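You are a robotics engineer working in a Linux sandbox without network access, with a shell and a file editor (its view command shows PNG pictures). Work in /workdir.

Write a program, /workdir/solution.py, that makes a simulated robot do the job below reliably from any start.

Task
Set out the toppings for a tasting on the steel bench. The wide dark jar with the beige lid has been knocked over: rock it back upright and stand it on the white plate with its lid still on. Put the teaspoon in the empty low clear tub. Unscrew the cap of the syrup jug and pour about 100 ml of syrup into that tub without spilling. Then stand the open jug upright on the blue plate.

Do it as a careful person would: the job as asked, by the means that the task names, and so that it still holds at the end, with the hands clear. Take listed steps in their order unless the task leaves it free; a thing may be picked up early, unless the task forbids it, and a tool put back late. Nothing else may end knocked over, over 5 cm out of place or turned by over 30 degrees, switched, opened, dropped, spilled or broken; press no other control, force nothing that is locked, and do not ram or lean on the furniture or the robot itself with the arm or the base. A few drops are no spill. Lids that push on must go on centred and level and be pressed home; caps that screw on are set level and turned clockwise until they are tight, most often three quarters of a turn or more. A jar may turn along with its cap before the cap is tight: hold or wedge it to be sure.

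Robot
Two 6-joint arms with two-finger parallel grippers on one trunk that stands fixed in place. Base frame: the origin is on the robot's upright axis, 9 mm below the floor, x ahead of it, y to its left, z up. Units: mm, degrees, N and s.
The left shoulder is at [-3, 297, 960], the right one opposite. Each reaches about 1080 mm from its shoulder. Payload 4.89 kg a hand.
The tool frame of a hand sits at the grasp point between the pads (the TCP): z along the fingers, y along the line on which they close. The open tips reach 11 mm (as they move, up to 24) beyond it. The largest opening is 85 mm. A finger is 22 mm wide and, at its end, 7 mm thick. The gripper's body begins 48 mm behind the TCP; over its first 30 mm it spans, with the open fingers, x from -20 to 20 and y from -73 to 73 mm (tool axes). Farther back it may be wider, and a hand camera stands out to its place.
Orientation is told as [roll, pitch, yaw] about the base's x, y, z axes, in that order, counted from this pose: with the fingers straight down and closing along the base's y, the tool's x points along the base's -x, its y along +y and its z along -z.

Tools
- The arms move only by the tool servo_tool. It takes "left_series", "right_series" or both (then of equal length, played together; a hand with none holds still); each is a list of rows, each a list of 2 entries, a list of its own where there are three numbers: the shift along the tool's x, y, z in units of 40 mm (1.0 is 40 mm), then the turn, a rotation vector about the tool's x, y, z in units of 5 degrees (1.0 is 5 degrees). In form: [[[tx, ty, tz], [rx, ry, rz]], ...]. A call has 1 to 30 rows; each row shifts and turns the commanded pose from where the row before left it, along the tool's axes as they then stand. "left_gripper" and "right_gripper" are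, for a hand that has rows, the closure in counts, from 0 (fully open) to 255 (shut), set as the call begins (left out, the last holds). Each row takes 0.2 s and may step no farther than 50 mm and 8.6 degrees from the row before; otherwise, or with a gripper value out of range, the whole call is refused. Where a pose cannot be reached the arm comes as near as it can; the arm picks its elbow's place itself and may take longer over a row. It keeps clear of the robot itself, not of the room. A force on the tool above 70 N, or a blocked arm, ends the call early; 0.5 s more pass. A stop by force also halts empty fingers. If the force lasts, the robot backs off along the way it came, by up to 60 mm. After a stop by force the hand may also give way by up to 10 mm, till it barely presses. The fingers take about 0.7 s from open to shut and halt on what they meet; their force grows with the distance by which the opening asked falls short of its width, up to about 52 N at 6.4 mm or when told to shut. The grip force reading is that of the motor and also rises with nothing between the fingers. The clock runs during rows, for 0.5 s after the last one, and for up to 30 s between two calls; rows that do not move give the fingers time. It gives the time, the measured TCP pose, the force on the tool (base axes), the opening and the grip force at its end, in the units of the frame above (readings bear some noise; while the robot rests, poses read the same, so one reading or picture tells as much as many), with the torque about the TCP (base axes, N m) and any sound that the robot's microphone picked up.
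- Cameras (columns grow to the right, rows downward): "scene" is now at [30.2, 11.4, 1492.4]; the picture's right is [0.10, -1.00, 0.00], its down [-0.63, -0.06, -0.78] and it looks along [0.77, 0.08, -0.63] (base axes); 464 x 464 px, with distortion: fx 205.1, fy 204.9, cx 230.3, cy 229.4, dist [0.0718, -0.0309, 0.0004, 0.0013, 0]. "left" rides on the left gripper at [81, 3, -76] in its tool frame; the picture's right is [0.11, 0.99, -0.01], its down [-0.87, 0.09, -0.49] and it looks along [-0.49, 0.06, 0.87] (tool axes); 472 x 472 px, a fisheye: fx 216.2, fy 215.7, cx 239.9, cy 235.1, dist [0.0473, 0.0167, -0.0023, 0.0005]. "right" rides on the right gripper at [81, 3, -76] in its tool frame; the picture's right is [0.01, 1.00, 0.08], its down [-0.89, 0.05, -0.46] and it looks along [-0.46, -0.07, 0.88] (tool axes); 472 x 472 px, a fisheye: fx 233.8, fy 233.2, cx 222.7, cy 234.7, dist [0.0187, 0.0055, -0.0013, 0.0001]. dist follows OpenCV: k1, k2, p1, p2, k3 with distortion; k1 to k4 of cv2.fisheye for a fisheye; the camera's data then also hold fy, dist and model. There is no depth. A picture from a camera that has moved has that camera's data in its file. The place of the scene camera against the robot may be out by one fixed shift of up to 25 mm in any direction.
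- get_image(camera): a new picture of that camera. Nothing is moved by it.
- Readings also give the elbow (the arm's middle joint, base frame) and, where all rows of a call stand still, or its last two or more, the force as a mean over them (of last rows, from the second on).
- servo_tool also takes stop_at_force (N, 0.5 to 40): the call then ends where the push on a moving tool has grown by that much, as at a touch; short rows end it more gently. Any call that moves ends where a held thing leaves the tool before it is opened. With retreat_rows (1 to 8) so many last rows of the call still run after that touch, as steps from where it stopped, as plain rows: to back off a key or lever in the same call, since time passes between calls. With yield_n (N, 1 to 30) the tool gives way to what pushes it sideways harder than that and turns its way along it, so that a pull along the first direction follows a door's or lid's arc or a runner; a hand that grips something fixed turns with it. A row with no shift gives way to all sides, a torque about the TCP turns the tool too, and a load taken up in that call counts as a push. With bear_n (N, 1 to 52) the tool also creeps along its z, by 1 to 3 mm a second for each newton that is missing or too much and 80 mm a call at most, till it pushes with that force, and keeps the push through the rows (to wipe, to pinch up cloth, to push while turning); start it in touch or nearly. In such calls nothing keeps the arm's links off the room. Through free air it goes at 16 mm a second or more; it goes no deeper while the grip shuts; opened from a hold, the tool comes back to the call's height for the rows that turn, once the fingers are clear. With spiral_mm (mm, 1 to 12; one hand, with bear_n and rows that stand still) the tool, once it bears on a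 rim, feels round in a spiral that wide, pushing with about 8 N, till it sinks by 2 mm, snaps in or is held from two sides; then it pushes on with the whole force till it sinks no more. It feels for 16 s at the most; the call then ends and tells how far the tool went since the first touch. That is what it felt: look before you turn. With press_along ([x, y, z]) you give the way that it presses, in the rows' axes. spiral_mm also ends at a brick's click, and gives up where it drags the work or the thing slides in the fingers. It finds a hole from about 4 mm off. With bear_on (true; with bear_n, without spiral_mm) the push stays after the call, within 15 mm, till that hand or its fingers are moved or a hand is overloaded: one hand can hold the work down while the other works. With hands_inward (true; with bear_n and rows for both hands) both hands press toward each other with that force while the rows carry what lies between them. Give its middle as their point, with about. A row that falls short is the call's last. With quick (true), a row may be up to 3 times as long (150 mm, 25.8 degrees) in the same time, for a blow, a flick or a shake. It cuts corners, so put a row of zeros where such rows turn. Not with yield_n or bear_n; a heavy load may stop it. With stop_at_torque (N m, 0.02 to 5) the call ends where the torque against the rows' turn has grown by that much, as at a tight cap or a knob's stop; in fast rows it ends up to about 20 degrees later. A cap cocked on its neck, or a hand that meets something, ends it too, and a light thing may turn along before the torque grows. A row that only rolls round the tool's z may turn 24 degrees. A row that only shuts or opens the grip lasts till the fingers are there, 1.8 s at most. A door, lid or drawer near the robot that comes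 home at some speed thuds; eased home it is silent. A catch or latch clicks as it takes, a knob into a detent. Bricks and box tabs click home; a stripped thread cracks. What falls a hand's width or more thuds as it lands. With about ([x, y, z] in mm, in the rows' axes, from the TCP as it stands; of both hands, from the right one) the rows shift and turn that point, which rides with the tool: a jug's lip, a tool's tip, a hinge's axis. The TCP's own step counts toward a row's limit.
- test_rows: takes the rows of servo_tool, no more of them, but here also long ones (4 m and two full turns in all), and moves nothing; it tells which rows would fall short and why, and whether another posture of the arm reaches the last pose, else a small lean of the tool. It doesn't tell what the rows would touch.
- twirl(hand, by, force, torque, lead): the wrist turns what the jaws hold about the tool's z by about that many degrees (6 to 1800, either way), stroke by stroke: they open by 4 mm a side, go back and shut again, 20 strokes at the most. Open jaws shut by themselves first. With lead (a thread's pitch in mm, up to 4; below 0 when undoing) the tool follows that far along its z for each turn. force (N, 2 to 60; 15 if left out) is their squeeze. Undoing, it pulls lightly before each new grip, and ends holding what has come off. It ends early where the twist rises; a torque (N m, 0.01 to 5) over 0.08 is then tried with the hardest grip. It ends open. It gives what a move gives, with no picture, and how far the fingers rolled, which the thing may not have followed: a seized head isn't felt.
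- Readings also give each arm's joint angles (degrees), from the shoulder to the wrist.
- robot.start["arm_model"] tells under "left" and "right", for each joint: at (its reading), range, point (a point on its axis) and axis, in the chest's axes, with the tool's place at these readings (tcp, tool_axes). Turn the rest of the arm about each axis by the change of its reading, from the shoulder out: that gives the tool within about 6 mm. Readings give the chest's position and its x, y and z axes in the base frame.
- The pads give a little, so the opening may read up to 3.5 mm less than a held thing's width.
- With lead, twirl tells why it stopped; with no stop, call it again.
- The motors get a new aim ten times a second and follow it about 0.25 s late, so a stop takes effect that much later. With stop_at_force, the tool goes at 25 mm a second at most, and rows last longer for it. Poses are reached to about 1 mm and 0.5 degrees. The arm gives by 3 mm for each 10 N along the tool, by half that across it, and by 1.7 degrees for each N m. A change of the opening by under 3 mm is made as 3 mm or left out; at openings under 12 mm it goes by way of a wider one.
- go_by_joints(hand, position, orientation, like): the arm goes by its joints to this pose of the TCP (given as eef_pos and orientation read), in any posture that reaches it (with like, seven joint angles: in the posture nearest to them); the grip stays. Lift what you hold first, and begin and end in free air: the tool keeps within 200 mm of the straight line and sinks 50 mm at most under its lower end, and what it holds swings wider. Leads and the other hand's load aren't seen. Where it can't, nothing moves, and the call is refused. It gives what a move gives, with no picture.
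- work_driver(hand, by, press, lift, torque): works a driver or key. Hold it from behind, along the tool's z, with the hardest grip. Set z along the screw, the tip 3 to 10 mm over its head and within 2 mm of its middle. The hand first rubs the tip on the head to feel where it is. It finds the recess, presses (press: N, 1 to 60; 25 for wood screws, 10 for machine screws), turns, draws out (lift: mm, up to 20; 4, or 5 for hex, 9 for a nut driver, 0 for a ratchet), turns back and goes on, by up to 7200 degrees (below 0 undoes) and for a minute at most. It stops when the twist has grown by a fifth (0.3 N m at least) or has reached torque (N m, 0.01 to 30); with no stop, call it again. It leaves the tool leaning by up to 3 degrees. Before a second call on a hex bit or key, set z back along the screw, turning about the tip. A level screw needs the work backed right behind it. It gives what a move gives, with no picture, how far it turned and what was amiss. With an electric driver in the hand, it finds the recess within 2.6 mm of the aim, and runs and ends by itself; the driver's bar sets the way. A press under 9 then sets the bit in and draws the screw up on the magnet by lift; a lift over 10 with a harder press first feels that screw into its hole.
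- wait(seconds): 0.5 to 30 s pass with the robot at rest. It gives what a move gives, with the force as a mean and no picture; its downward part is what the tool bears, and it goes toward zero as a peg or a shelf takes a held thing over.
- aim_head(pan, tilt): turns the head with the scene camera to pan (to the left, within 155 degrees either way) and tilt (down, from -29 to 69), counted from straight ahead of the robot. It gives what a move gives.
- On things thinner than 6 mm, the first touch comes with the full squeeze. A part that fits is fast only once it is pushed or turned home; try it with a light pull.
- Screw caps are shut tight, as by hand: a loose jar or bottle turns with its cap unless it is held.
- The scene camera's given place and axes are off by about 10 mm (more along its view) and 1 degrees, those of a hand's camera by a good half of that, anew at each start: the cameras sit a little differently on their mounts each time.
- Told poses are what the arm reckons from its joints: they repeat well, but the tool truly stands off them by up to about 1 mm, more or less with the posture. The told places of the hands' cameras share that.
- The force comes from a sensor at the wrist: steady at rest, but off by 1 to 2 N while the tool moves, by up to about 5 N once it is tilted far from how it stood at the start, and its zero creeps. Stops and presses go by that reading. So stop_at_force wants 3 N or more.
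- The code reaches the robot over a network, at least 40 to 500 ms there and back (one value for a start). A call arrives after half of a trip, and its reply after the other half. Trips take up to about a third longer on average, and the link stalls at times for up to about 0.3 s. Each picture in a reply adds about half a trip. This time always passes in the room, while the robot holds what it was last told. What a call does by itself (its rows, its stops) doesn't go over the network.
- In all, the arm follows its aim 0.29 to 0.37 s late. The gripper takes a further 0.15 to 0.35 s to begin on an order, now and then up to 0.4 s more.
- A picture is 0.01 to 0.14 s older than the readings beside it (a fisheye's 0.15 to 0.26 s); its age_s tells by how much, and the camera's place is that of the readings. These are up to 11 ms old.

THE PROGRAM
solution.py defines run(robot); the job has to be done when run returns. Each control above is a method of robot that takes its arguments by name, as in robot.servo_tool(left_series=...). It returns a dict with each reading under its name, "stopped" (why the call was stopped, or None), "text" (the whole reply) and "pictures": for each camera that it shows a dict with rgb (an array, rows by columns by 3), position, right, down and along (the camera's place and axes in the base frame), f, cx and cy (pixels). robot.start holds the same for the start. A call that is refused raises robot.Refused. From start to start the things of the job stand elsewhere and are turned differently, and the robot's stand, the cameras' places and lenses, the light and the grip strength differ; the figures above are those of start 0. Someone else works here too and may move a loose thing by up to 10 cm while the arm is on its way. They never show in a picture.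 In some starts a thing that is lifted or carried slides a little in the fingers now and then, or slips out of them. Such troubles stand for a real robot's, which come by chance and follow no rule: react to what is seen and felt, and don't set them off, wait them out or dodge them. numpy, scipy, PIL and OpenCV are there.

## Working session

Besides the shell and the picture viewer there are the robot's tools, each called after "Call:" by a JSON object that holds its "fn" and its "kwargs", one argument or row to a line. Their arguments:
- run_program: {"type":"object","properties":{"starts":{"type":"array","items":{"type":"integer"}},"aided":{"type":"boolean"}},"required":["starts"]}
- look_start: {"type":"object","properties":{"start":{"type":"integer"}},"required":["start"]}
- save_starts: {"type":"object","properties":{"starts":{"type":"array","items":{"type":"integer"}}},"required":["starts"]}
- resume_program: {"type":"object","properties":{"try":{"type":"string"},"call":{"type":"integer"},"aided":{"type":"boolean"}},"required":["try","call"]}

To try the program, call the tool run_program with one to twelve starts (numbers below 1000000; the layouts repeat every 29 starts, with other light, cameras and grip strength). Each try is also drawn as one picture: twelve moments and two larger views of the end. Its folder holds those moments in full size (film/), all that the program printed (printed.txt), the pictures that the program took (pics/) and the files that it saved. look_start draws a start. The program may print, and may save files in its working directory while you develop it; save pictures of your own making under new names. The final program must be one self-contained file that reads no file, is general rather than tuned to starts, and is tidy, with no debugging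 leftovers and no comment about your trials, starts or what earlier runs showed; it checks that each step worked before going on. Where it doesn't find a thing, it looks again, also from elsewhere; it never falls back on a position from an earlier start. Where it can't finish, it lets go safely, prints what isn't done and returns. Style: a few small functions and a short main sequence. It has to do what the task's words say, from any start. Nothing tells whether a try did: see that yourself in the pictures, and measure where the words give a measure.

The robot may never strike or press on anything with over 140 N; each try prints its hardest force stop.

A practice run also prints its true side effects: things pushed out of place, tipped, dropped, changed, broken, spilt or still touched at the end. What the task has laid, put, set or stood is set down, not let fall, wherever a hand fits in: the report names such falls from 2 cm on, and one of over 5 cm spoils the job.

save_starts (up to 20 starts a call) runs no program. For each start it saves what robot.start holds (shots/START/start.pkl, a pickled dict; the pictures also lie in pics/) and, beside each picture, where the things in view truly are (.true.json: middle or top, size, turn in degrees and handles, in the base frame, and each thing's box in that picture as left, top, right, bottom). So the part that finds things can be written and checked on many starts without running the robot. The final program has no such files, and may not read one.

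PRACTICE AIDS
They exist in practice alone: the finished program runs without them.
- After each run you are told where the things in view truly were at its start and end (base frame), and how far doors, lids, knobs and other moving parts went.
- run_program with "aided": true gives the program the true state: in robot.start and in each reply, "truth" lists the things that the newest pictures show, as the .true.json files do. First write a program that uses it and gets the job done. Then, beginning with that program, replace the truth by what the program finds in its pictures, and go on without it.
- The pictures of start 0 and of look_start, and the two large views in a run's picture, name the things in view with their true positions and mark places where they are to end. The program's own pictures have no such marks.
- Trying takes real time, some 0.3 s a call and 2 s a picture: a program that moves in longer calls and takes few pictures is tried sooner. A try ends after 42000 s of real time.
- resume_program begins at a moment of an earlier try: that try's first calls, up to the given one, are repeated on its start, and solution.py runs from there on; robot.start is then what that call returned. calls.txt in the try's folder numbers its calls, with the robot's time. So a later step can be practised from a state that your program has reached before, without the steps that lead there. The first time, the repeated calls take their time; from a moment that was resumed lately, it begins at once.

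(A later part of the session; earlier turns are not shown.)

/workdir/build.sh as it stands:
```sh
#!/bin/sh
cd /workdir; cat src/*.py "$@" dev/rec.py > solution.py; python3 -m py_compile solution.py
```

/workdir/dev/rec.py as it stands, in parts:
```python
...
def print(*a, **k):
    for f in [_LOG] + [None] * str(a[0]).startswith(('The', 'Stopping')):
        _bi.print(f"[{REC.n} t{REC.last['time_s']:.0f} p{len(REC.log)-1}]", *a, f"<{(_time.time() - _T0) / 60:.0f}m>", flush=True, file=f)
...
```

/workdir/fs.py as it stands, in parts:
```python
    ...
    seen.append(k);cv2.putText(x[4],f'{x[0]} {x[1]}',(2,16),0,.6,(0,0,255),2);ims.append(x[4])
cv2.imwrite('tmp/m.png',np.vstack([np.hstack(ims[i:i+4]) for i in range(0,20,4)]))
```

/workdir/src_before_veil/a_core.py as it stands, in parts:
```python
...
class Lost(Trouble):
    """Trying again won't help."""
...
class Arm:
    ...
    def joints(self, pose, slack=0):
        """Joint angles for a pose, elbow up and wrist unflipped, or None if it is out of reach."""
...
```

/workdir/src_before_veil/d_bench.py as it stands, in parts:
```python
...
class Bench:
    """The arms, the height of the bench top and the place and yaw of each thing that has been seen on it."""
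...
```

Call:
{"fn": "run_program", "kwargs": {
  "starts": [612,613,614,615,617,618,619,620,621,622,623,624]
}}

```text
start 612: the simulator could not run this start; take another

start 613: the program ran to its end; ended at 666 s after 335 calls; force stops 0; side effects: none; picture: runs/066_start613/film.png
truly, at the start (base frame, mm): hazelnut spread jar middle [778.0, 252.0, 896.0], turned 94.0 degrees; side plate middle [751.0, 424.0, 860.0], turned -83.0 degrees; maple syrup jug middle [666.0, -14.0, 953.0], turned -102.0 degrees; portion tub middle [731.0, -226.0, 881.0], turned -45.0 degrees; side plate middle [924.0, 10.0, 860.0], turned 92.0 degrees; teaspoon middle [957.0, -317.0, 858.0], turned 98.0 degrees; jug cap middle [667.0, -10.0, 1049.0], turned -36.0 degrees; jar lid middle [708.0, 247.0, 896.0], turned 94.0 degrees
truly, at the end (base frame, mm): hazelnut spread jar middle [750.0, 427.0, 934.0], turned 134.0 degrees; side plate middle [751.0, 424.0, 860.0], turned -83.0 degrees; maple syrup jug middle [923.0, 9.0, 959.0], turned 145.0 degrees; portion tub middle [730.0, -226.0, 881.0], turned -45.0 degrees; side plate middle [924.0, 10.0, 860.0], turned 92.0 degrees; teaspoon middle [736.0, -250.0, 898.0], turned 100.0 degrees
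truly, parts that move: sample drawer slides from 0 (shut) to 360 (open) mm: 0 at the start, 0 to 0 on the way, 0 at the end; shop scale tare button slides from 0 (shut) to 2 (open) mm: -0 at the start, -0 to -0 on the way, -0 at the end; sealer time dial turns from 0 (shut) to 180 (open) degrees: 0 at the start, 0 to 0 on the way, 0 at the end; sealer arm turns from 0 (shut) to 20 (open) degrees: -0 at the start, -0 to -0 on the way, -0 at the end; print key slides from 0 (shut) to 2 (open) mm: -0 at the start, -0 to -0 on the way, -0 at the end; label printer lid turns from 0 (shut) to 100 (open) degrees: -0 at the start, -0 to -0 on the way, -0 at the end; ticket drawer slides from 0 (shut) to 360 (open) mm: 0 at the start, 0 to 0 on the way, 0 at the end; sweets key slides from 0 (shut) to 2 (open) mm: -0 at the start, -0 to -0 on the way, -0 at the end
The tasting is set out, with about 101 ml of syrup.

start 614: the program ran to its end; ended at 263 s after 112 calls; force stops 0; side effects: none; picture: runs/066_start614/film.png
truly, at the start (base frame, mm): hazelnut spread jar middle [773.0, 69.0, 894.0], turned 94.0 degrees; side plate middle [897.0, 219.0, 859.0], turned 94.0 degrees; maple syrup jug middle [850.0, -75.0, 951.0], turned 51.0 degrees; portion tub middle [758.0, -331.0, 879.0], turned -173.0 degrees; side plate middle [943.0, -309.0, 859.0], turned -102.0 degrees; teaspoon middle [725.0, -518.0, 856.0], turned -4.0 degrees
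truly, at the end (base frame, mm): hazelnut spread jar middle [773.0, 69.0, 894.0], turned 94.0 degrees; side plate middle [897.0, 219.0, 859.0], turned 94.0 degrees; maple syrup jug middle [850.0, -75.0, 951.0], turned 51.0 degrees; portion tub middle [758.0, -331.0, 879.0], turned -173.0 degrees; side plate middle [943.0, -309.0, 859.0], turned -102.0 degrees; teaspoon middle [725.0, -518.0, 856.0], turned -4.0 degrees
truly, parts that move: sample drawer slides from 0 (shut) to 360 (open) mm: 0 at the start, 0 to 0 on the way, 0 at the end; shop scale tare button slides from 0 (shut) to 2 (open) mm: -0 at the start, -0 to -0 on the way, -0 at the end; sealer time dial turns from 0 (shut) to 180 (open) degrees: 0 at the start, 0 to 0 on the way, 0 at the end; sealer arm turns from 0 (shut) to 20 (open) degrees: -0 at the start, -0 to -0 on the way, -0 at the end; ticket drawer slides from 0 (shut) to 360 (open) mm: 0 at the start, 0 to 0 on the way, 0 at the end; label printer lid turns from 0 (shut) to 100 (open) degrees: -0 at the start, -0 to -0 on the way, -0 at the end; print key slides from 0 (shut) to 2 (open) mm: -0 at the start, -0 to -0 on the way, -0 at the end; sweets key slides from 0 (shut) to 2 (open) mm: -0 at the start, -0 to -0 on the way, -0 at the end
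Stopping, as the spoon is nowhere to be seen. Not done: finding the things; standing the jar on the white plate; putting the spoon in the tub; unscrewing the cap; pouring the syrup; standing the jug on the blue plate.

start 615: the program ran to its end; ended at 936 s after 439 calls; force stops 0; side effects: maple tipped; spilled 548 ml or g; something was spilt; picture: runs/066_start615/film.png
truly, at the start (base frame, mm): hazelnut spread jar middle [912.0, 80.0, 893.0], turned 84.0 degrees; side plate middle [763.0, 282.0, 858.0], turned -164.0 degrees; maple syrup jug middle [769.0, 75.0, 950.0], turned -97.0 degrees; portion tub middle [723.0, -410.0, 878.0], turned 132.0 degrees; side plate middle [1033.0, -197.0, 858.0], turned -59.0 degrees; teaspoon middle [868.0, -574.0, 855.0], turned -151.0 degrees; jug cap middle [770.0, 79.0, 1046.0], turned -97.0 degrees
truly, at the end (base frame, mm): hazelnut spread jar middle [764.0, 282.0, 932.0], turned 91.0 degrees; side plate middle [763.0, 282.0, 858.0], turned -164.0 degrees; maple syrup jug middle [317.0, 22.0, 52.0], turned 173.0 degrees; portion tub middle [722.0, -410.0, 878.0], turned 132.0 degrees; side plate middle [1033.0, -197.0, 858.0], turned -59.0 degrees; teaspoon middle [742.0, -410.0, 893.0], turned -180.0 degrees
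truly, parts that move: sample drawer slides from 0 (shut) to 360 (open) mm: 0 at the start, 0 to 0 on the way, 0 at the end; shop scale tare button slides from 0 (shut) to 2 (open) mm: -0 at the start, -0 to -0 on the way, -0 at the end; sealer arm turns from 0 (shut) to 20 (open) degrees: -0 at the start, -0 to -0 on the way, -0 at the end; sealer time dial turns from 0 (shut) to 180 (open) degrees: 0 at the start, 0 to 0 on the way, 0 at the end; ticket drawer slides from 0 (shut) to 360 (open) mm: 0 at the start, 0 to 0 on the way, 0 at the end
Looking again, as the jug was in the way.
Looking again, as the right arm stopped in row 22 (right hand): the held thing left the tool; the commanded pose is now the measured one.
Looking again, as the right arm stopped in row 19 (right hand): the held thing left the tool; the commanded pose is now the measured one.
Looking again, as the right arm stopped in row 18 (right hand): the held thing left the tool; the commanded pose is now the measured one.
Looking again, as the right arm stopped in row 26 (right hand): the held thing left the tool; the commanded pose is now the measured one.
Stopping, as the open jug is nowhere to be seen. Not done: pouring the syrup; standing the jug on the blue plate.

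start 617: the program ran to its end; ended at 528 s after 232 calls; force stops 0; side effects: none; picture: runs/066_start617/film.png
truly, at the start (base frame, mm): hazelnut spread jar middle [808.0, 7.0, 896.0], turned 96.0 degrees; side plate middle [632.0, 320.0, 860.0], turned 177.0 degrees; maple syrup jug middle [638.0, -55.0, 953.0], turned 134.0 degrees; portion tub middle [847.0, -393.0, 881.0], turned -80.0 degrees; side plate middle [904.0, -150.0, 860.0], turned 98.0 degrees; teaspoon middle [965.0, -382.0, 858.0], turned -55.0 degrees; jug cap middle [641.0, -57.0, 1049.0], turned -158.0 degrees
truly, at the end (base frame, mm): hazelnut spread jar middle [631.0, 323.0, 934.0], turned 53.0 degrees; side plate middle [632.0, 320.0, 860.0], turned 177.0 degrees; maple syrup jug middle [755.0, 170.0, 953.0], turned 134.0 degrees; portion tub middle [847.0, -393.0, 881.0], turned -80.0 degrees; side plate middle [904.0, -150.0, 860.0], turned 98.0 degrees; teaspoon middle [965.0, -382.0, 858.0], turned -55.0 degrees; jar lid middle [631.0, 323.0, 1004.0], turned 65.0 degrees
truly, parts that move: sample drawer slides from 0 (shut) to 360 (open) mm: 0 at the start, 0 to 0 on the way, 0 at the end; sealer time dial turns from 0 (shut) to 180 (open) degrees: 0 at the start, 0 to 0 on the way, 0 at the end; sealer arm turns from 0 (shut) to 20 (open) degrees: -0 at the start, -0 to -0 on the way, -0 at the end; ticket drawer slides from 0 (shut) to 360 (open) mm: 0 at the start, 0 to 0 on the way, 0 at the end; shop scale tare button slides from 0 (shut) to 2 (open) mm: -0 at the start, -0 to -0 on the way, -0 at the end
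Looking again, as the jug was in the way.
Looking again, as there is no room to pour beside the tub.
Looking again, as there is no room to pour beside the tub.
Looking again, as there is no room to pour beside the tub.
Looking again, as there is no room to pour beside the tub.
Looking again, as there is no room to pour beside the tub.
Looking again, as there is no room to pour beside the tub.
Looking again, as there is no room to pour beside the tub.
Looking again, as there is no room to pour beside the tub.
Looking again, as there is no room to pour beside the tub.
Looking again, as there is no room to pour beside the tub.
Looking again, as there is no room to pour beside the tub.
Looking again, as there is no room to pour beside the tub.
Stopping, as it failed too often. Not done: putting the spoon in the tub; unscrewing the cap; pouring the syrup; standing the jug on the blue plate.

start 618: the program ran to its end; ended at 605 s after 329 calls; force stops 0; side effects: maple tipped; spilled 459 ml or g; something was spilt; picture: runs/066_start618/film.png
truly, at the start (base frame, mm): hazelnut spread jar middle [883.0, 97.0, 887.0], turned 76.0 degrees; side plate middle [796.0, 406.0, 851.0], turned -158.0 degrees; maple syrup jug middle [663.0, -80.0, 944.0], turned -59.0 degrees; portion tub middle [655.0, -257.0, 871.0], turned 39.0 degrees; side plate middle [965.0, -184.0, 851.0], turned -120.0 degrees; teaspoon middle [752.0, -466.0, 848.0], turned 164.0 degrees; jug cap middle [661.0, -77.0, 1040.0], turned 26.0 degrees
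truly, at the end (base frame, mm): hazelnut spread jar middle [795.0, 404.0, 925.0], turned 139.0 degrees; side plate middle [796.0, 406.0, 851.0], turned -158.0 degrees; maple syrup jug middle [874.0, 62.0, 890.0], turned 122.0 degrees; portion tub middle [655.0, -257.0, 871.0], turned 39.0 degrees; side plate middle [965.0, -184.0, 851.0], turned -120.0 degrees; teaspoon middle [675.0, -262.0, 887.0], turned 165.0 degrees
truly, parts that move: sample drawer slides from 0 (shut) to 360 (open) mm: 0 at the start, 0 to 0 on the way, 0 at the end; shop scale tare button slides from 0 (shut) to 2 (open) mm: -0 at the start, -0 to -0 on the way, -0 at the end; ticket drawer slides from 0 (shut) to 360 (open) mm: 0 at the start, 0 to 0 on the way, 0 at the end; sealer time dial turns from 0 (shut) to 180 (open) degrees: 0 at the start, 0 to 0 on the way, 0 at the end; sealer arm turns from 0 (shut) to 20 (open) degrees: -0 at the start, -0 to -0 on the way, -0 at the end
Looking again, as the right arm right hand out of reach, approached as far as the arm can.
Stopping, as the open jug is nowhere to be seen. Not done: pouring the syrup; standing the jug on the blue plate.

start 619: the program ran to its end; ended at 563 s after 294 calls; force stops 0; side effects: none; picture: runs/066_start619/film.png
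truly, at the start (base frame, mm): hazelnut spread jar middle [762.0, 317.0, 900.0], turned 98.0 degrees; side plate middle [681.0, 711.0, 864.0], turned 132.0 degrees; maple syrup jug middle [668.0, -8.0, 956.0], turned -80.0 degrees; portion tub middle [944.0, -273.0, 884.0], turned 136.0 degrees; side plate middle [897.0, 124.0, 864.0], turned -75.0 degrees; teaspoon middle [800.0, -269.0, 861.0], turned 163.0 degrees; jug cap middle [667.0, -4.0, 1053.0], turned -10.0 degrees
truly, at the end (base frame, mm): hazelnut spread jar middle [683.0, 714.0, 938.0], turned 123.0 degrees; side plate middle [681.0, 711.0, 864.0], turned 132.0 degrees; maple syrup jug middle [894.0, 123.0, 963.0], turned 150.0 degrees; portion tub middle [945.0, -273.0, 884.0], turned 136.0 degrees; side plate middle [897.0, 124.0, 864.0], turned -75.0 degrees; teaspoon middle [968.0, -282.0, 901.0], turned 167.0 degrees; mini oven door middle [104.0, -776.0, 1017.0], turned to -0.0 degrees (shut 0.0, open 88.0); jar lid middle [683.0, 714.0, 1008.0], turned 129.0 degrees
truly, parts that move: mini oven door turns from 0 (shut) to 88 (open) degrees: -0 at the start, -0 to -0 on the way, -0 at the end; sample drawer slides from 0 (shut) to 360 (open) mm: 0 at the start, 0 to 0 on the way, 0 at the end; ticket drawer slides from 0 (shut) to 360 (open) mm: 0 at the start, 0 to 0 on the way, 0 at the end; shop scale tare button slides from 0 (shut) to 2 (open) mm: -0 at the start, -0 to -0 on the way, -0 at the end; sealer time dial turns from 0 (shut) to 180 (open) degrees: 0 at the start, 0 to 0 on the way, 0 at the end; sealer arm turns from 0 (shut) to 20 (open) degrees: -0 at the start, -0 to -0 on the way, -0 at the end; print key slides from 0 (shut) to 2 (open) mm: -0 at the start, -0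 to -0 on the way, -0 at the end; sweets key slides from 0 (shut) to 2 (open) mm: -0 at the start, -0 to -0 on the way, -0 at the end
Looking again, as the fingers missed.
The tasting is set out, with about 104 ml of syrup.

start 620: the program ran to its end; ended at 618 s after 305 calls; force stops 0; side effects: none; picture: runs/066_start620/film.png
truly, at the start (base frame, mm): hazelnut spread jar middle [874.0, 142.0, 901.0], turned 91.0 degrees; side plate middle [862.0, 450.0, 866.0], turned 152.0 degrees; maple syrup jug middle [736.0, 128.0, 958.0], turned -171.0 degrees; portion tub middle [778.0, -273.0, 886.0], turned -21.0 degrees; side plate middle [1040.0, -220.0, 866.0], turned -77.0 degrees; teaspoon middle [922.0, -473.0, 863.0], turned -155.0 degrees
truly, at the end (base frame, mm): hazelnut spread jar middle [864.0, 452.0, 939.0], turned -129.0 degrees; side plate middle [862.0, 450.0, 866.0], turned 152.0 degrees; maple syrup jug middle [1039.0, -213.0, 964.0], turned 126.0 degrees; portion tub middle [778.0, -273.0, 886.0], turned -21.0 degrees; side plate middle [1040.0, -220.0, 866.0], turned -77.0 degrees; teaspoon middle [797.0, -268.0, 901.0], turned -169.0 degrees
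truly, parts that move: sample drawer slides from 0 (shut) to 360 (open) mm: 0 at the start, 0 to 0 on the way, 0 at the end; ticket drawer slides from 0 (shut) to 360 (open) mm: 0 at the start, 0 to 0 on the way, 0 at the end; shop scale tare button slides from 0 (shut) to 2 (open) mm: -0 at the start, -0 to -0 on the way, -0 at the end; sealer time dial turns from 0 (shut) to 180 (open) degrees: 0 at the start, 0 to 0 on the way, 0 at the end; sealer arm turns from 0 (shut) to 20 (open) degrees: -0 at the start, -0 to -0 on the way, -0 at the end; print key slides from 0 (shut) to 2 (open) mm: -0 at the start, -0 to -0 on the way, -0 at the end; sweets key slides from 0 (shut) to 2 (open) mm: -0 at the start, -0 to -0 on the way, -0 at the end; pastry key slides from 0 (shut) to 2 (open) mm: -0 at the start, -0 to -0 on the way, -0 at the end
Looking again, as the jug was in the way.
The tasting is set out, with about 103 ml of syrup.

start 621: the program ran to its end; ended at 591 s after 309 calls; force stops 0; side effects: none; picture: runs/066_start621/film.png
truly, at the start (base frame, mm): hazelnut spread jar middle [848.0, 180.0, 892.0], turned 83.0 degrees; side plate middle [826.0, 327.0, 857.0], turned 2.0 degrees; maple syrup jug middle [698.0, -120.0, 949.0], turned -135.0 degrees; portion tub middle [747.0, -425.0, 877.0], turned 167.0 degrees; side plate middle [1014.0, -201.0, 857.0], turned 113.0 degrees; teaspoon middle [909.0, -380.0, 854.0], turned -5.0 degrees; jug cap middle [701.0, -117.0, 1045.0], turned -120.0 degrees
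truly, at the end (base frame, mm): hazelnut spread jar middle [823.0, 326.0, 931.0], turned 102.0 degrees; side plate middle [826.0, 327.0, 857.0], turned 2.0 degrees; maple syrup jug middle [1013.0, -199.0, 956.0], turned 101.0 degrees; portion tub middle [747.0, -425.0, 877.0], turned 167.0 degrees; side plate middle [1014.0, -201.0, 857.0], turned 113.0 degrees; teaspoon middle [726.0, -430.0, 893.0], turned 5.0 degrees
truly, parts that move: sample drawer slides from 0 (shut) to 360 (open) mm: 0 at the start, 0 to 0 on the way, 0 at the end; shop scale tare button slides from 0 (shut) to 2 (open) mm: -0 at the start, -0 to -0 on the way, -0 at the end; sealer time dial turns from 0 (shut) to 180 (open) degrees: 0 at the start, 0 to 0 on the way, 0 at the end; sealer arm turns from 0 (shut) to 20 (open) degrees: -0 at the start, -0 to -0 on the way, -0 at the end; ticket drawer slides from 0 (shut) to 360 (open) mm: 0 at the start, 0 to 0 on the way, 0 at the end
Looking again, as the fingers missed.
The tasting is set out, with about 98 ml of syrup.

start 622: the program ran to its end; ended at 574 s after 297 calls; force stops 0; side effects: none; picture: runs/066_start622/film.png
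truly, at the start (base frame, mm): hazelnut spread jar middle [863.0, -170.0, 900.0], turned 44.0 degrees; side plate middle [949.0, 112.0, 865.0], turned 26.0 degrees; maple syrup jug middle [678.0, -343.0, 957.0], turned 106.0 degrees; portion tub middle [493.0, -482.0, 885.0], turned 159.0 degrees; side plate middle [843.0, -485.0, 865.0], turned 154.0 degrees; teaspoon middle [797.0, -686.0, 862.0], turned -42.0 degrees; jug cap middle [679.0, -347.0, 1053.0], turned 106.0 degrees
truly, at the end (base frame, mm): hazelnut spread jar middle [950.0, 113.0, 938.0], turned -75.0 degrees; side plate middle [949.0, 112.0, 865.0], turned 26.0 degrees; maple syrup jug middle [842.0, -484.0, 963.0], turned 78.0 degrees; portion tub middle [494.0, -483.0, 885.0], turned 159.0 degrees; side plate middle [843.0, -485.0, 865.0], turned 154.0 degrees; teaspoon middle [480.0, -468.0, 900.0], turned -44.0 degrees
truly, parts that move: sealer arm turns from 0 (shut) to 20 (open) degrees: -0 at the start, -0 to -0 on the way, -0 at the end; sealer time dial turns from 0 (shut) to 180 (open) degrees: 0 at the start, 0 to 0 on the way, 0 at the end; sample drawer slides from 0 (shut) to 360 (open) mm: 0 at the start, 0 to 0 on the way, 0 at the end; shop scale tare button slides from 0 (shut) to 2 (open) mm: -0 at the start, -0 to -0 on the way, -0 at the end; ticket drawer slides from 0 (shut) to 360 (open) mm: 0 at the start, 0 to 0 on the way, 0 at the end
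The tasting is set out, with about 100 ml of syrup.

start 623: the simulator could not run this start; take another

start 624: the program ran to its end; ended at 585 s after 277 calls; force stops 0; side effects: none; picture: runs/066_start624/film.png
truly, at the start (base frame, mm): hazelnut spread jar middle [836.0, 216.0, 902.0], turned 85.0 degrees; side plate middle [852.0, 377.0, 866.0], turned 140.0 degrees; maple syrup jug middle [738.0, -68.0, 959.0], turned -87.0 degrees; portion tub middle [727.0, -280.0, 887.0], turned -41.0 degrees; side plate middle [1018.0, -38.0, 866.0], turned -48.0 degrees; teaspoon middle [898.0, -323.0, 864.0], turned 145.0 degrees; jug cap middle [738.0, -64.0, 1055.0], turned -52.0 degrees; jar lid middle [767.0, 222.0, 902.0], turned 85.0 degrees
truly, at the end (base frame, mm): hazelnut spread jar middle [853.0, 376.0, 940.0], turned 144.0 degrees; side plate middle [852.0, 376.0, 866.0], turned 140.0 degrees; maple syrup jug middle [1014.0, -39.0, 965.0], turned 142.0 degrees; portion tub middle [726.0, -280.0, 887.0], turned -41.0 degrees; side plate middle [1018.0, -38.0, 866.0], turned -48.0 degrees; teaspoon middle [742.0, -293.0, 902.0], turned 144.0 degrees
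truly, parts that move: sample drawer slides from 0 (shut) to 360 (open) mm: 0 at the start, 0 to 0 on the way, 0 at the end; shop scale tare button slides from 0 (shut) to 2 (open) mm: -0 at the start, -0 to -0 on the way, -0 at the end; sealer time dial turns from 0 (shut) to 180 (open) degrees: 0 at the start, 0 to 0 on the way, 0 at the end; sealer arm turns from 0 (shut) to 20 (open) degrees: -0 at the start, -0 to -0 on the way, -0 at the end; ticket drawer slides from 0 (shut) to 360 (open) mm: 0 at the start, 0 to 0 on the way, 0 at the end
The tasting is set out, with about 95 ml of syrup.
```

```bash
cd /workdir && cat > strip.py <<'EOF'
"""python3 strip.py RUN size cols first last | list"""
import cv2,glob,numpy as np,sys
run,size,cols=sys.argv[1],int(sys.argv[2]),int(sys.argv[3])
F=sorted(glob.glob(f'runs/{run}/pics/*.png'),key=lambda f:int(f.split('/')[-1].split('_')[0]));num=lambda f:int(f.split('/')[-1].split('_')[0])
F=[f for f in F if (int(sys.argv[4])<=num(f)<=int(sys.argv[5]) if len(sys.argv)>5 else num(f) in eval('['+sys.argv[4]+']'))];A=[]
for f in F:
    im=cv2.resize(cv2.imread(f),(size,size),interpolation=cv2.INTER_AREA);cv2.putText(im,str(num(f)),(2,14),0,.5,(0,0,255),2);A.append(im)
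A+=[0*A[0]]*(-len(A)%cols)
cv2.imwrite('tmp/m.png',np.vstack([np.hstack(A[i:i+cols]) for i in range(0,len(A),cols)]))
EOF
python3 strip.py 066_start614 200 8 1 200; cp tmp/m.png tmp/m1.png; python3 strip.py 066_start618 200 8 140 270; ./build.sh
```

```text
(no output)
```

View /workdir/tmp/m1.png

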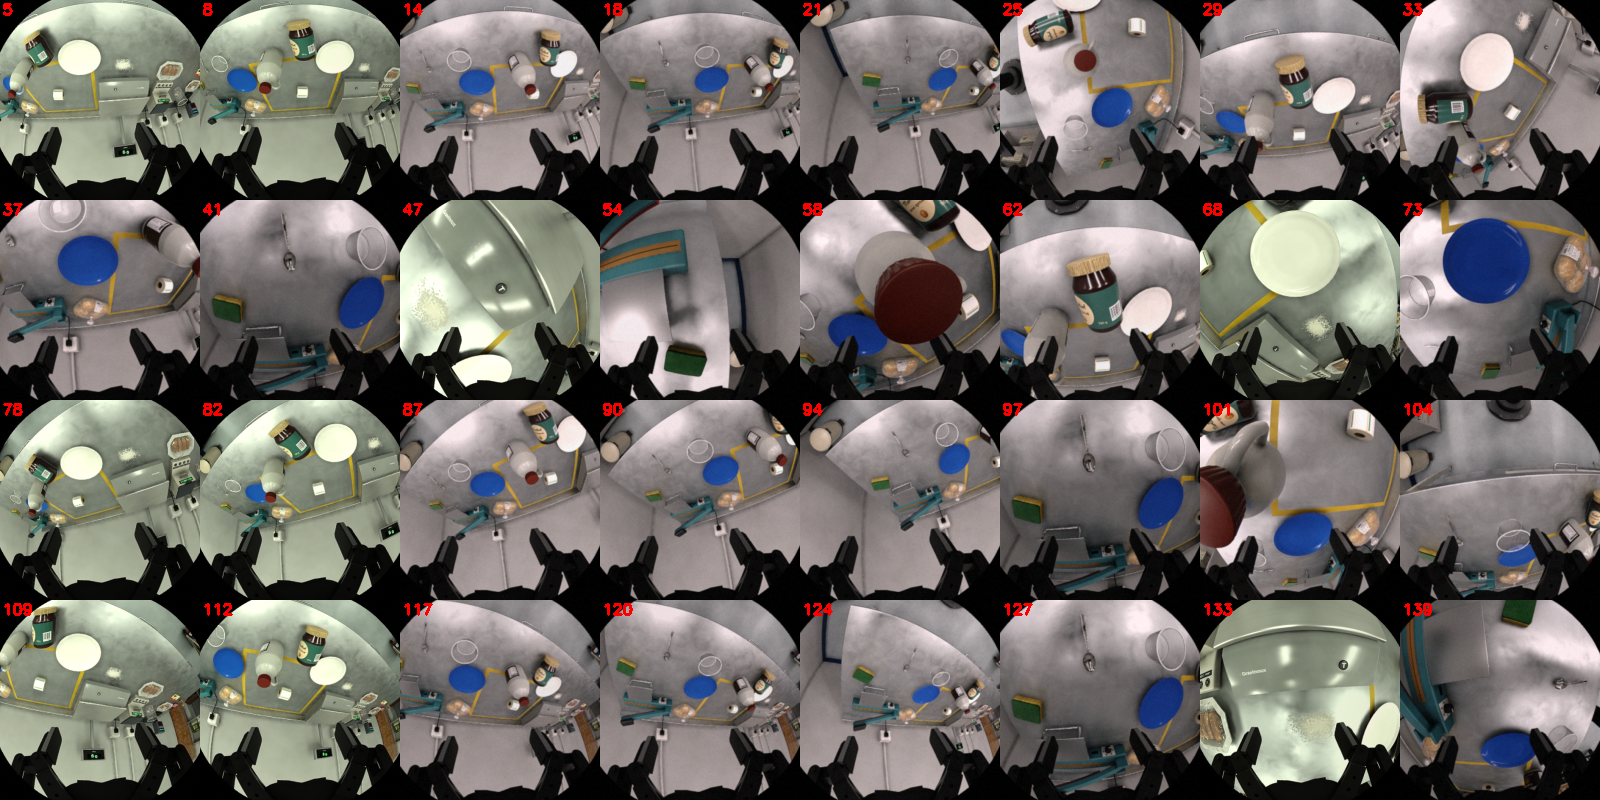

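View /workdir/tmp/m.png

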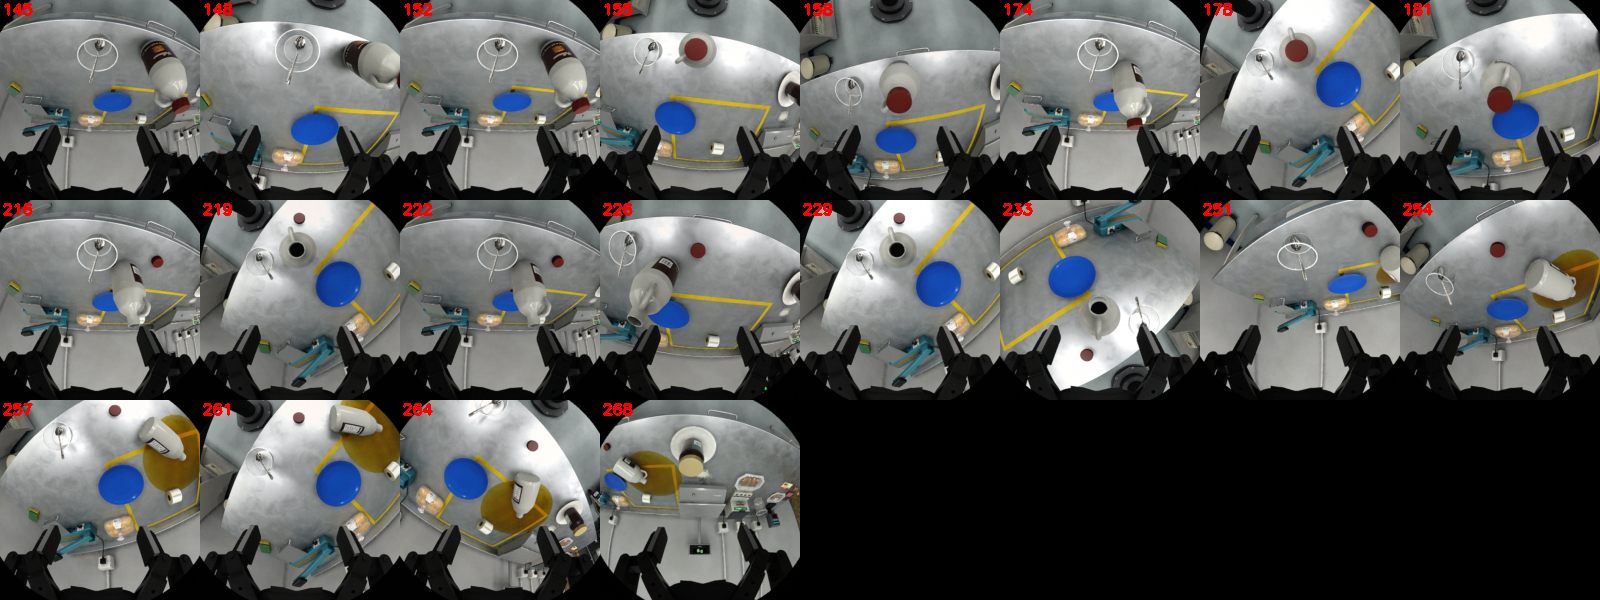

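```bash
cd /workdir && python3 strip.py 066_start615 160 10 175 420; cp tmp/m.png tmp/m1.png; python3 strip.py 066_start617 400 4 1 22
```

```text
(no output)
```

View /workdir/tmp/m1.png

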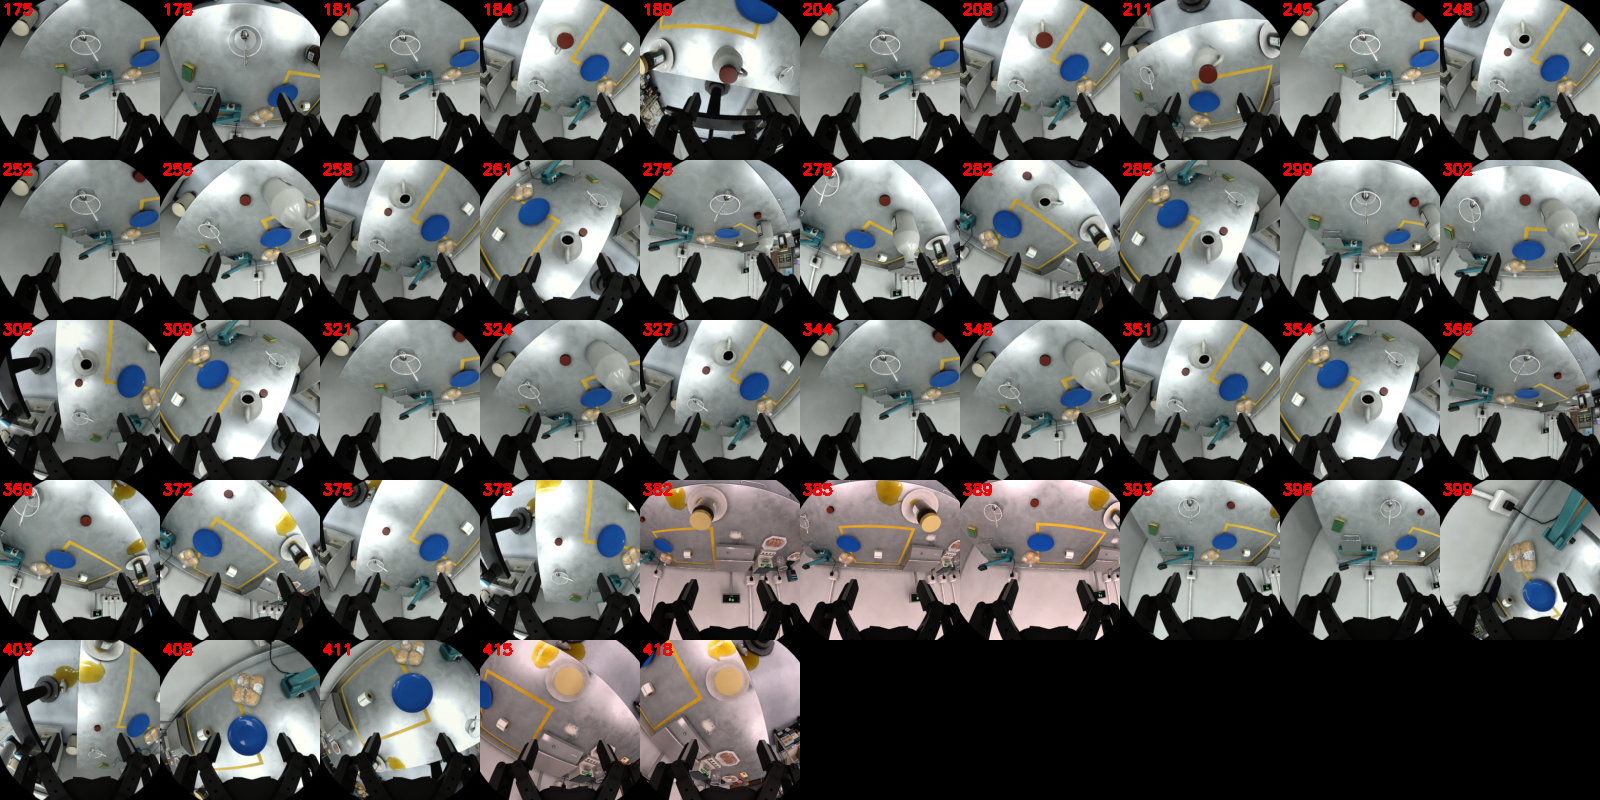

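View /workdir/tmp/m.png

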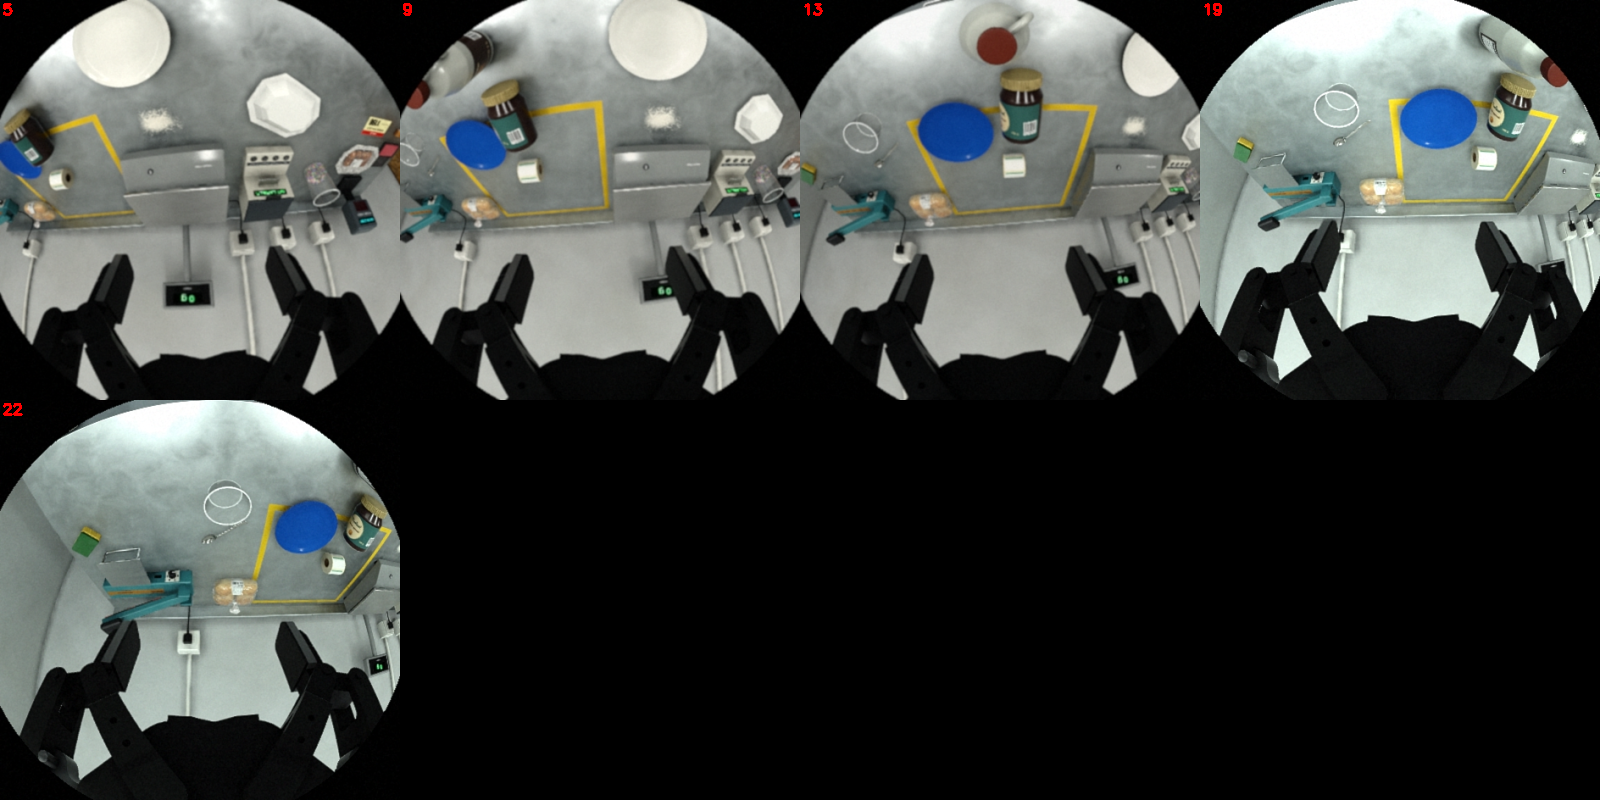

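```bash
cd /workdir && cat > dev/early.py <<'EOF'


def meter(bench, tilting):
    raise Lost("dev: would pour")
_reconsider = Bench.reconsider
def _once(bench, trouble):
    if 'in the way' not in str(trouble) and 'missed' not in str(trouble): raise Lost("dev: " + str(trouble))
    _reconsider(bench, trouble)
Bench.reconsider = _once
_follow = Arm.follow
def _logged(arm, poses, *a, **k):
    why = _follow(arm, poses, *a, **k)
    if why and 'reach' in why: print('REACH', arm.reply['text'], [arm.joints(p, 90) for p in poses])
    return why
Arm.follow = _logged
EOF
./build.sh dev/early.py
```

```text
(no output)
```

Call:
{"fn": "run_program", "kwargs": {
  "starts": [614,615,617,618],
  "aided": true
}}

```text
start 614: the program ran to its end; ended at 268 s after 112 calls; force stops 0; side effects: none; picture: runs/067_start614/film.png
truly, at the start (base frame, mm): hazelnut spread jar middle [773.0, 69.0, 894.0], turned 94.0 degrees; side plate middle [897.0, 219.0, 859.0], turned 94.0 degrees; maple syrup jug middle [850.0, -75.0, 951.0], turned 51.0 degrees; portion tub middle [758.0, -331.0, 879.0], turned -173.0 degrees; side plate middle [943.0, -309.0, 859.0], turned -102.0 degrees; teaspoon middle [725.0, -518.0, 856.0], turned -4.0 degrees
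truly, at the end (base frame, mm): hazelnut spread jar middle [773.0, 69.0, 894.0], turned 94.0 degrees; side plate middle [897.0, 219.0, 859.0], turned 94.0 degrees; maple syrup jug middle [850.0, -75.0, 951.0], turned 51.0 degrees; portion tub middle [758.0, -331.0, 879.0], turned -173.0 degrees; side plate middle [943.0, -309.0, 859.0], turned -102.0 degrees; teaspoon middle [725.0, -518.0, 856.0], turned -4.0 degrees
truly, parts that move: sample drawer slides from 0 (shut) to 360 (open) mm: 0 at the start, 0 to 0 on the way, 0 at the end; shop scale tare button slides from 0 (shut) to 2 (open) mm: -0 at the start, -0 to -0 on the way, -0 at the end; sealer time dial turns from 0 (shut) to 180 (open) degrees: 0 at the start, 0 to 0 on the way, 0 at the end; sealer arm turns from 0 (shut) to 20 (open) degrees: -0 at the start, -0 to -0 on the way, -0 at the end; ticket drawer slides from 0 (shut) to 360 (open) mm: 0 at the start, 0 to 0 on the way, 0 at the end; label printer lid turns from 0 (shut) to 100 (open) degrees: -0 at the start, -0 to -0 on the way, -0 at the end; print key slides from 0 (shut) to 2 (open) mm: -0 at the start, -0 to -0 on the way, -0 at the end; sweets key slides from 0 (shut) to 2 (open) mm: -0 at the start, -0 to -0 on the way, -0 at the end
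[111 t261 p31] Stopping, as the spoon is nowhere to be seen. Not done: finding the things; standing the jar on the white plate; putting the spoon in the tub; unscrewing the cap; pouring the syrup; standing the jug on the blue plate. <5m>

start 615: the program ran to its end; ended at 500 s after 233 calls; force stops 0; side effects: none; picture: runs/067_start615/film.png
truly, at the start (base frame, mm): hazelnut spread jar middle [912.0, 80.0, 893.0], turned 84.0 degrees; side plate middle [763.0, 282.0, 858.0], turned -164.0 degrees; maple syrup jug middle [769.0, 75.0, 950.0], turned -97.0 degrees; portion tub middle [723.0, -410.0, 878.0], turned 132.0 degrees; side plate middle [1033.0, -197.0, 858.0], turned -59.0 degrees; teaspoon middle [868.0, -574.0, 855.0], turned -151.0 degrees; jug cap middle [770.0, 79.0, 1046.0], turned -97.0 degrees
truly, at the end (base frame, mm): hazelnut spread jar middle [763.0, 282.0, 932.0], turned 91.0 degrees; side plate middle [763.0, 282.0, 858.0], turned -164.0 degrees; maple syrup jug middle [763.0, -108.0, 950.0], turned 123.0 degrees; portion tub middle [739.0, -420.0, 878.0], turned 131.0 degrees; side plate middle [1033.0, -197.0, 858.0], turned -59.0 degrees; teaspoon middle [758.0, -415.0, 893.0], turned -159.0 degrees
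truly, parts that move: sample drawer slides from 0 (shut) to 360 (open) mm: 0 at the start, 0 to 0 on the way, 0 at the end; shop scale tare button slides from 0 (shut) to 2 (open) mm: -0 at the start, -0 to -0 on the way, -0 at the end; sealer arm turns from 0 (shut) to 20 (open) degrees: -0 at the start, -0 to -0 on the way, -0 at the end; sealer time dial turns from 0 (shut) to 180 (open) degrees: 0 at the start, 0 to 0 on the way, 0 at the end; ticket drawer slides from 0 (shut) to 360 (open) mm: 0 at the start, 0 to 0 on the way, 0 at the end
[232 t495 p42] Stopping, as dev: the right arm stopped in row 16 (right hand): the held thing left the tool; the commanded pose is now the measured one. Not done: pouring the syrup; standing the jug on the blue plate. <14m>

start 617: the program ran to its end; ended at 317 s after 130 calls; force stops 0; side effects: none; picture: runs/067_start617/film.png
truly, at the start (base frame, mm): hazelnut spread jar middle [808.0, 7.0, 896.0], turned 96.0 degrees; side plate middle [632.0, 320.0, 860.0], turned 177.0 degrees; maple syrup jug middle [638.0, -55.0, 953.0], turned 134.0 degrees; portion tub middle [847.0, -393.0, 881.0], turned -80.0 degrees; side plate middle [904.0, -150.0, 860.0], turned 98.0 degrees; teaspoon middle [965.0, -382.0, 858.0], turned -55.0 degrees; jug cap middle [641.0, -57.0, 1049.0], turned -158.0 degrees
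truly, at the end (base frame, mm): hazelnut spread jar middle [630.0, 324.0, 934.0], turned 102.0 degrees; side plate middle [632.0, 320.0, 860.0], turned 177.0 degrees; maple syrup jug middle [757.0, 170.0, 953.0], turned 134.0 degrees; portion tub middle [847.0, -393.0, 881.0], turned -80.0 degrees; side plate middle [904.0, -150.0, 860.0], turned 98.0 degrees; teaspoon middle [965.0, -382.0, 858.0], turned -55.0 degrees; jar lid middle [630.0, 324.0, 1004.0], turned 102.0 degrees
truly, parts that move: sample drawer slides from 0 (shut) to 360 (open) mm: 0 at the start, 0 to 0 on the way, 0 at the end; sealer time dial turns from 0 (shut) to 180 (open) degrees: 0 at the start, 0 to 0 on the way, 0 at the end; sealer arm turns from 0 (shut) to 20 (open) degrees: -0 at the start, -0 to -0 on the way, -0 at the end; ticket drawer slides from 0 (shut) to 360 (open) mm: 0 at the start, 0 to 0 on the way, 0 at the end; shop scale tare button slides from 0 (shut) to 2 (open) mm: -0 at the start, -0 to -0 on the way, -0 at the end
[129 t310 p27] Stopping, as dev: there is no room to pour beside the tub. Not done: putting the spoon in the tub; unscrewing the cap; pouring the syrup; standing the jug on the blue plate. <8m>

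start 618: the program ran to its end; ended at 165 s after 79 calls; force stops 0; side effects: none; picture: runs/067_start618/film.png
truly, at the start (base frame, mm): hazelnut spread jar middle [883.0, 97.0, 887.0], turned 76.0 degrees; side plate middle [796.0, 406.0, 851.0], turned -158.0 degrees; maple syrup jug middle [663.0, -80.0, 944.0], turned -59.0 degrees; portion tub middle [655.0, -257.0, 871.0], turned 39.0 degrees; side plate middle [965.0, -184.0, 851.0], turned -120.0 degrees; teaspoon middle [752.0, -466.0, 848.0], turned 164.0 degrees; jug cap middle [661.0, -77.0, 1040.0], turned 26.0 degrees
truly, at the end (base frame, mm): hazelnut spread jar middle [965.0, 92.0, 919.0], turned 146.0 degrees; side plate middle [796.0, 406.0, 851.0], turned -158.0 degrees; maple syrup jug middle [663.0, -80.0, 944.0], turned -59.0 degrees; portion tub middle [637.0, -336.0, 871.0], turned 42.0 degrees; side plate middle [965.0, -184.0, 851.0], turned -120.0 degrees; teaspoon middle [752.0, -466.0, 848.0], turned 164.0 degrees
truly, parts that move: sample drawer slides from 0 (shut) to 360 (open) mm: 0 at the start, 0 to 0 on the way, 0 at the end; shop scale tare button slides from 0 (shut) to 2 (open) mm: -0 at the start, -0 to -0 on the way, -0 at the end; ticket drawer slides from 0 (shut) to 360 (open) mm: 0 at the start, 0 to 0 on the way, 0 at the end; sealer time dial turns from 0 (shut) to 180 (open) degrees: 0 at the start, 0 to 0 on the way, 0 at the end; sealer arm turns from 0 (shut) to 20 (open) degrees: -0 at the start, -0 to -0 on the way, -0 at the end
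[78 t159 p16] Stopping, as dev: the left arm stopped in row 5 (left hand): the held thing left the tool; the commanded pose is now the measured one. Not done: standing the jar on the white plate; putting the spoon in the tub; unscrewing the cap; pouring the syrup; standing the jug on the blue plate. <4m>
```

```bash
cd /workdir; grep spoon runs/067_start614/log.txt | cut -c1-130; tail -9 runs/067_start615/log.txt | cut -c1-200; echo; sed -n '/===== pour_syrup/,$p' runs/067_start618/log.txt | cut -c1-1200
```

```text
[32 t67 p9] WEAK spoon 0.77 [ 772.3 -521.2  845.5] 360 err [ 0.4  0.1 -3.5] 4 tilt 0 <1m>
[37 t83 p10] WEAK spoon 0.45 [1113.4  334.7  845.5] 313 err [341.5 856.   -3.5] -43 tilt 0 <2m>
[42 t99 p11] WEAK spoon 0.36 [ 844.4 -692.6  845.5] 167 err [  72.5 -171.4   -3.5] 171 tilt 0 <2m>
[46 t109 p12] WEAK spoon 0.23 [836.7  51.8 845.5] 63 err [ 64.8 573.   -3.5] 67 tilt 0 <2m>
[49 t115 p13] WEAK spoon 0.21 [830.4 143.8 845.5] 297 err [ 58.6 665.1  -3.5] -59 tilt 0 <2m>
[53 t128 p14] WEAK spoon 0.32 [1002.8  247.8  851.5] 84 err [230.9 769.1   2.5] 88 tilt 0 <3m>
[57 t141 p15] WEAK spoon 0.18 [ 875.4 -213.5  851.5] 357 err [103.5 307.7   2.5] 1 tilt 0 <3m>
[77 t180 p21] WEAK spoon 0.78 [ 772.8 -521.3  845.5] 0 err [ 0.9 -0.  -3.5] 4 tilt 0 <4m>
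[81 t192 p22] WEAK spoon 0.55 [1052.3  263.7  845.5] 152 err [280.4 785.   -3.5] 156 tilt 0 <4m>
[85 t206 p23] WEAK spoon 0.53 [892.2  22.8 845.5] 48 err [120.4 544.1  -3.5] 52 tilt 0 <4m>
[104 t241 p29] WEAK spoon 0.76 [ 773.9 -521.4  845.5] 360 err [ 2.  -0.2 -3.5] 4 tilt 0 <5m>
[107 t249 p30] WEAK spoon 0.29 [1069.9 -576.   845.5] -1 err [298.  -54.7  -3.5] 3 tilt 0 <5m>
[111 t261 p31] WEAK spoon 0.38 [1212.3  329.7  845.5] 265 err [440.4 851.   -3.5] -91 tilt 0 <5m>
[111 t261 p31] Stopping, as the spoon is nowhere to be seen. Not done: finding the things; standing the jar on the white plate; pu
[213 t458 p39] see tub 1.59 [ 737.  -421.2  847.8] 0 err [-2.  -1.2 -0.2]  tilt 0 <13m>
[216 t462 p40] see cap 1.50 [ 718.5 -210.6  847.8] 0 err [-0.5 -0.6 -0.2]  tilt 0 <13m>
[219 t466 p41] see open jug 1.56 [757.  -96.7 847.8] 124 err [-0.2 -0.4 -0.2] 0 tilt 0 <13m>
[219 t466 p41] approach open jug right pitch 45 <13m>
[222 t474 p42] DEV hover open jug 0.97 [ 1.  -0.2  0. ] <13m>
[228 t485 p42] pinch 9.9 16.3 <14m>
[229 t489 p42] STOP stopped in row 16 (right hand): the held thing left the tool; the commanded pose is now the measured one <14m>
[232 t495 p42] Looking again, as the right arm stopped in row 16 (right hand): the held thing left the tool; the commanded pose is now the measured one. <14m>
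[232 t495 p42] Stopping, as dev: the right arm stopped in row 16 (right hand): the held thing left the tool; the commanded pose is now the measured one. Not done: pouring the syrup; standing the jug o
```

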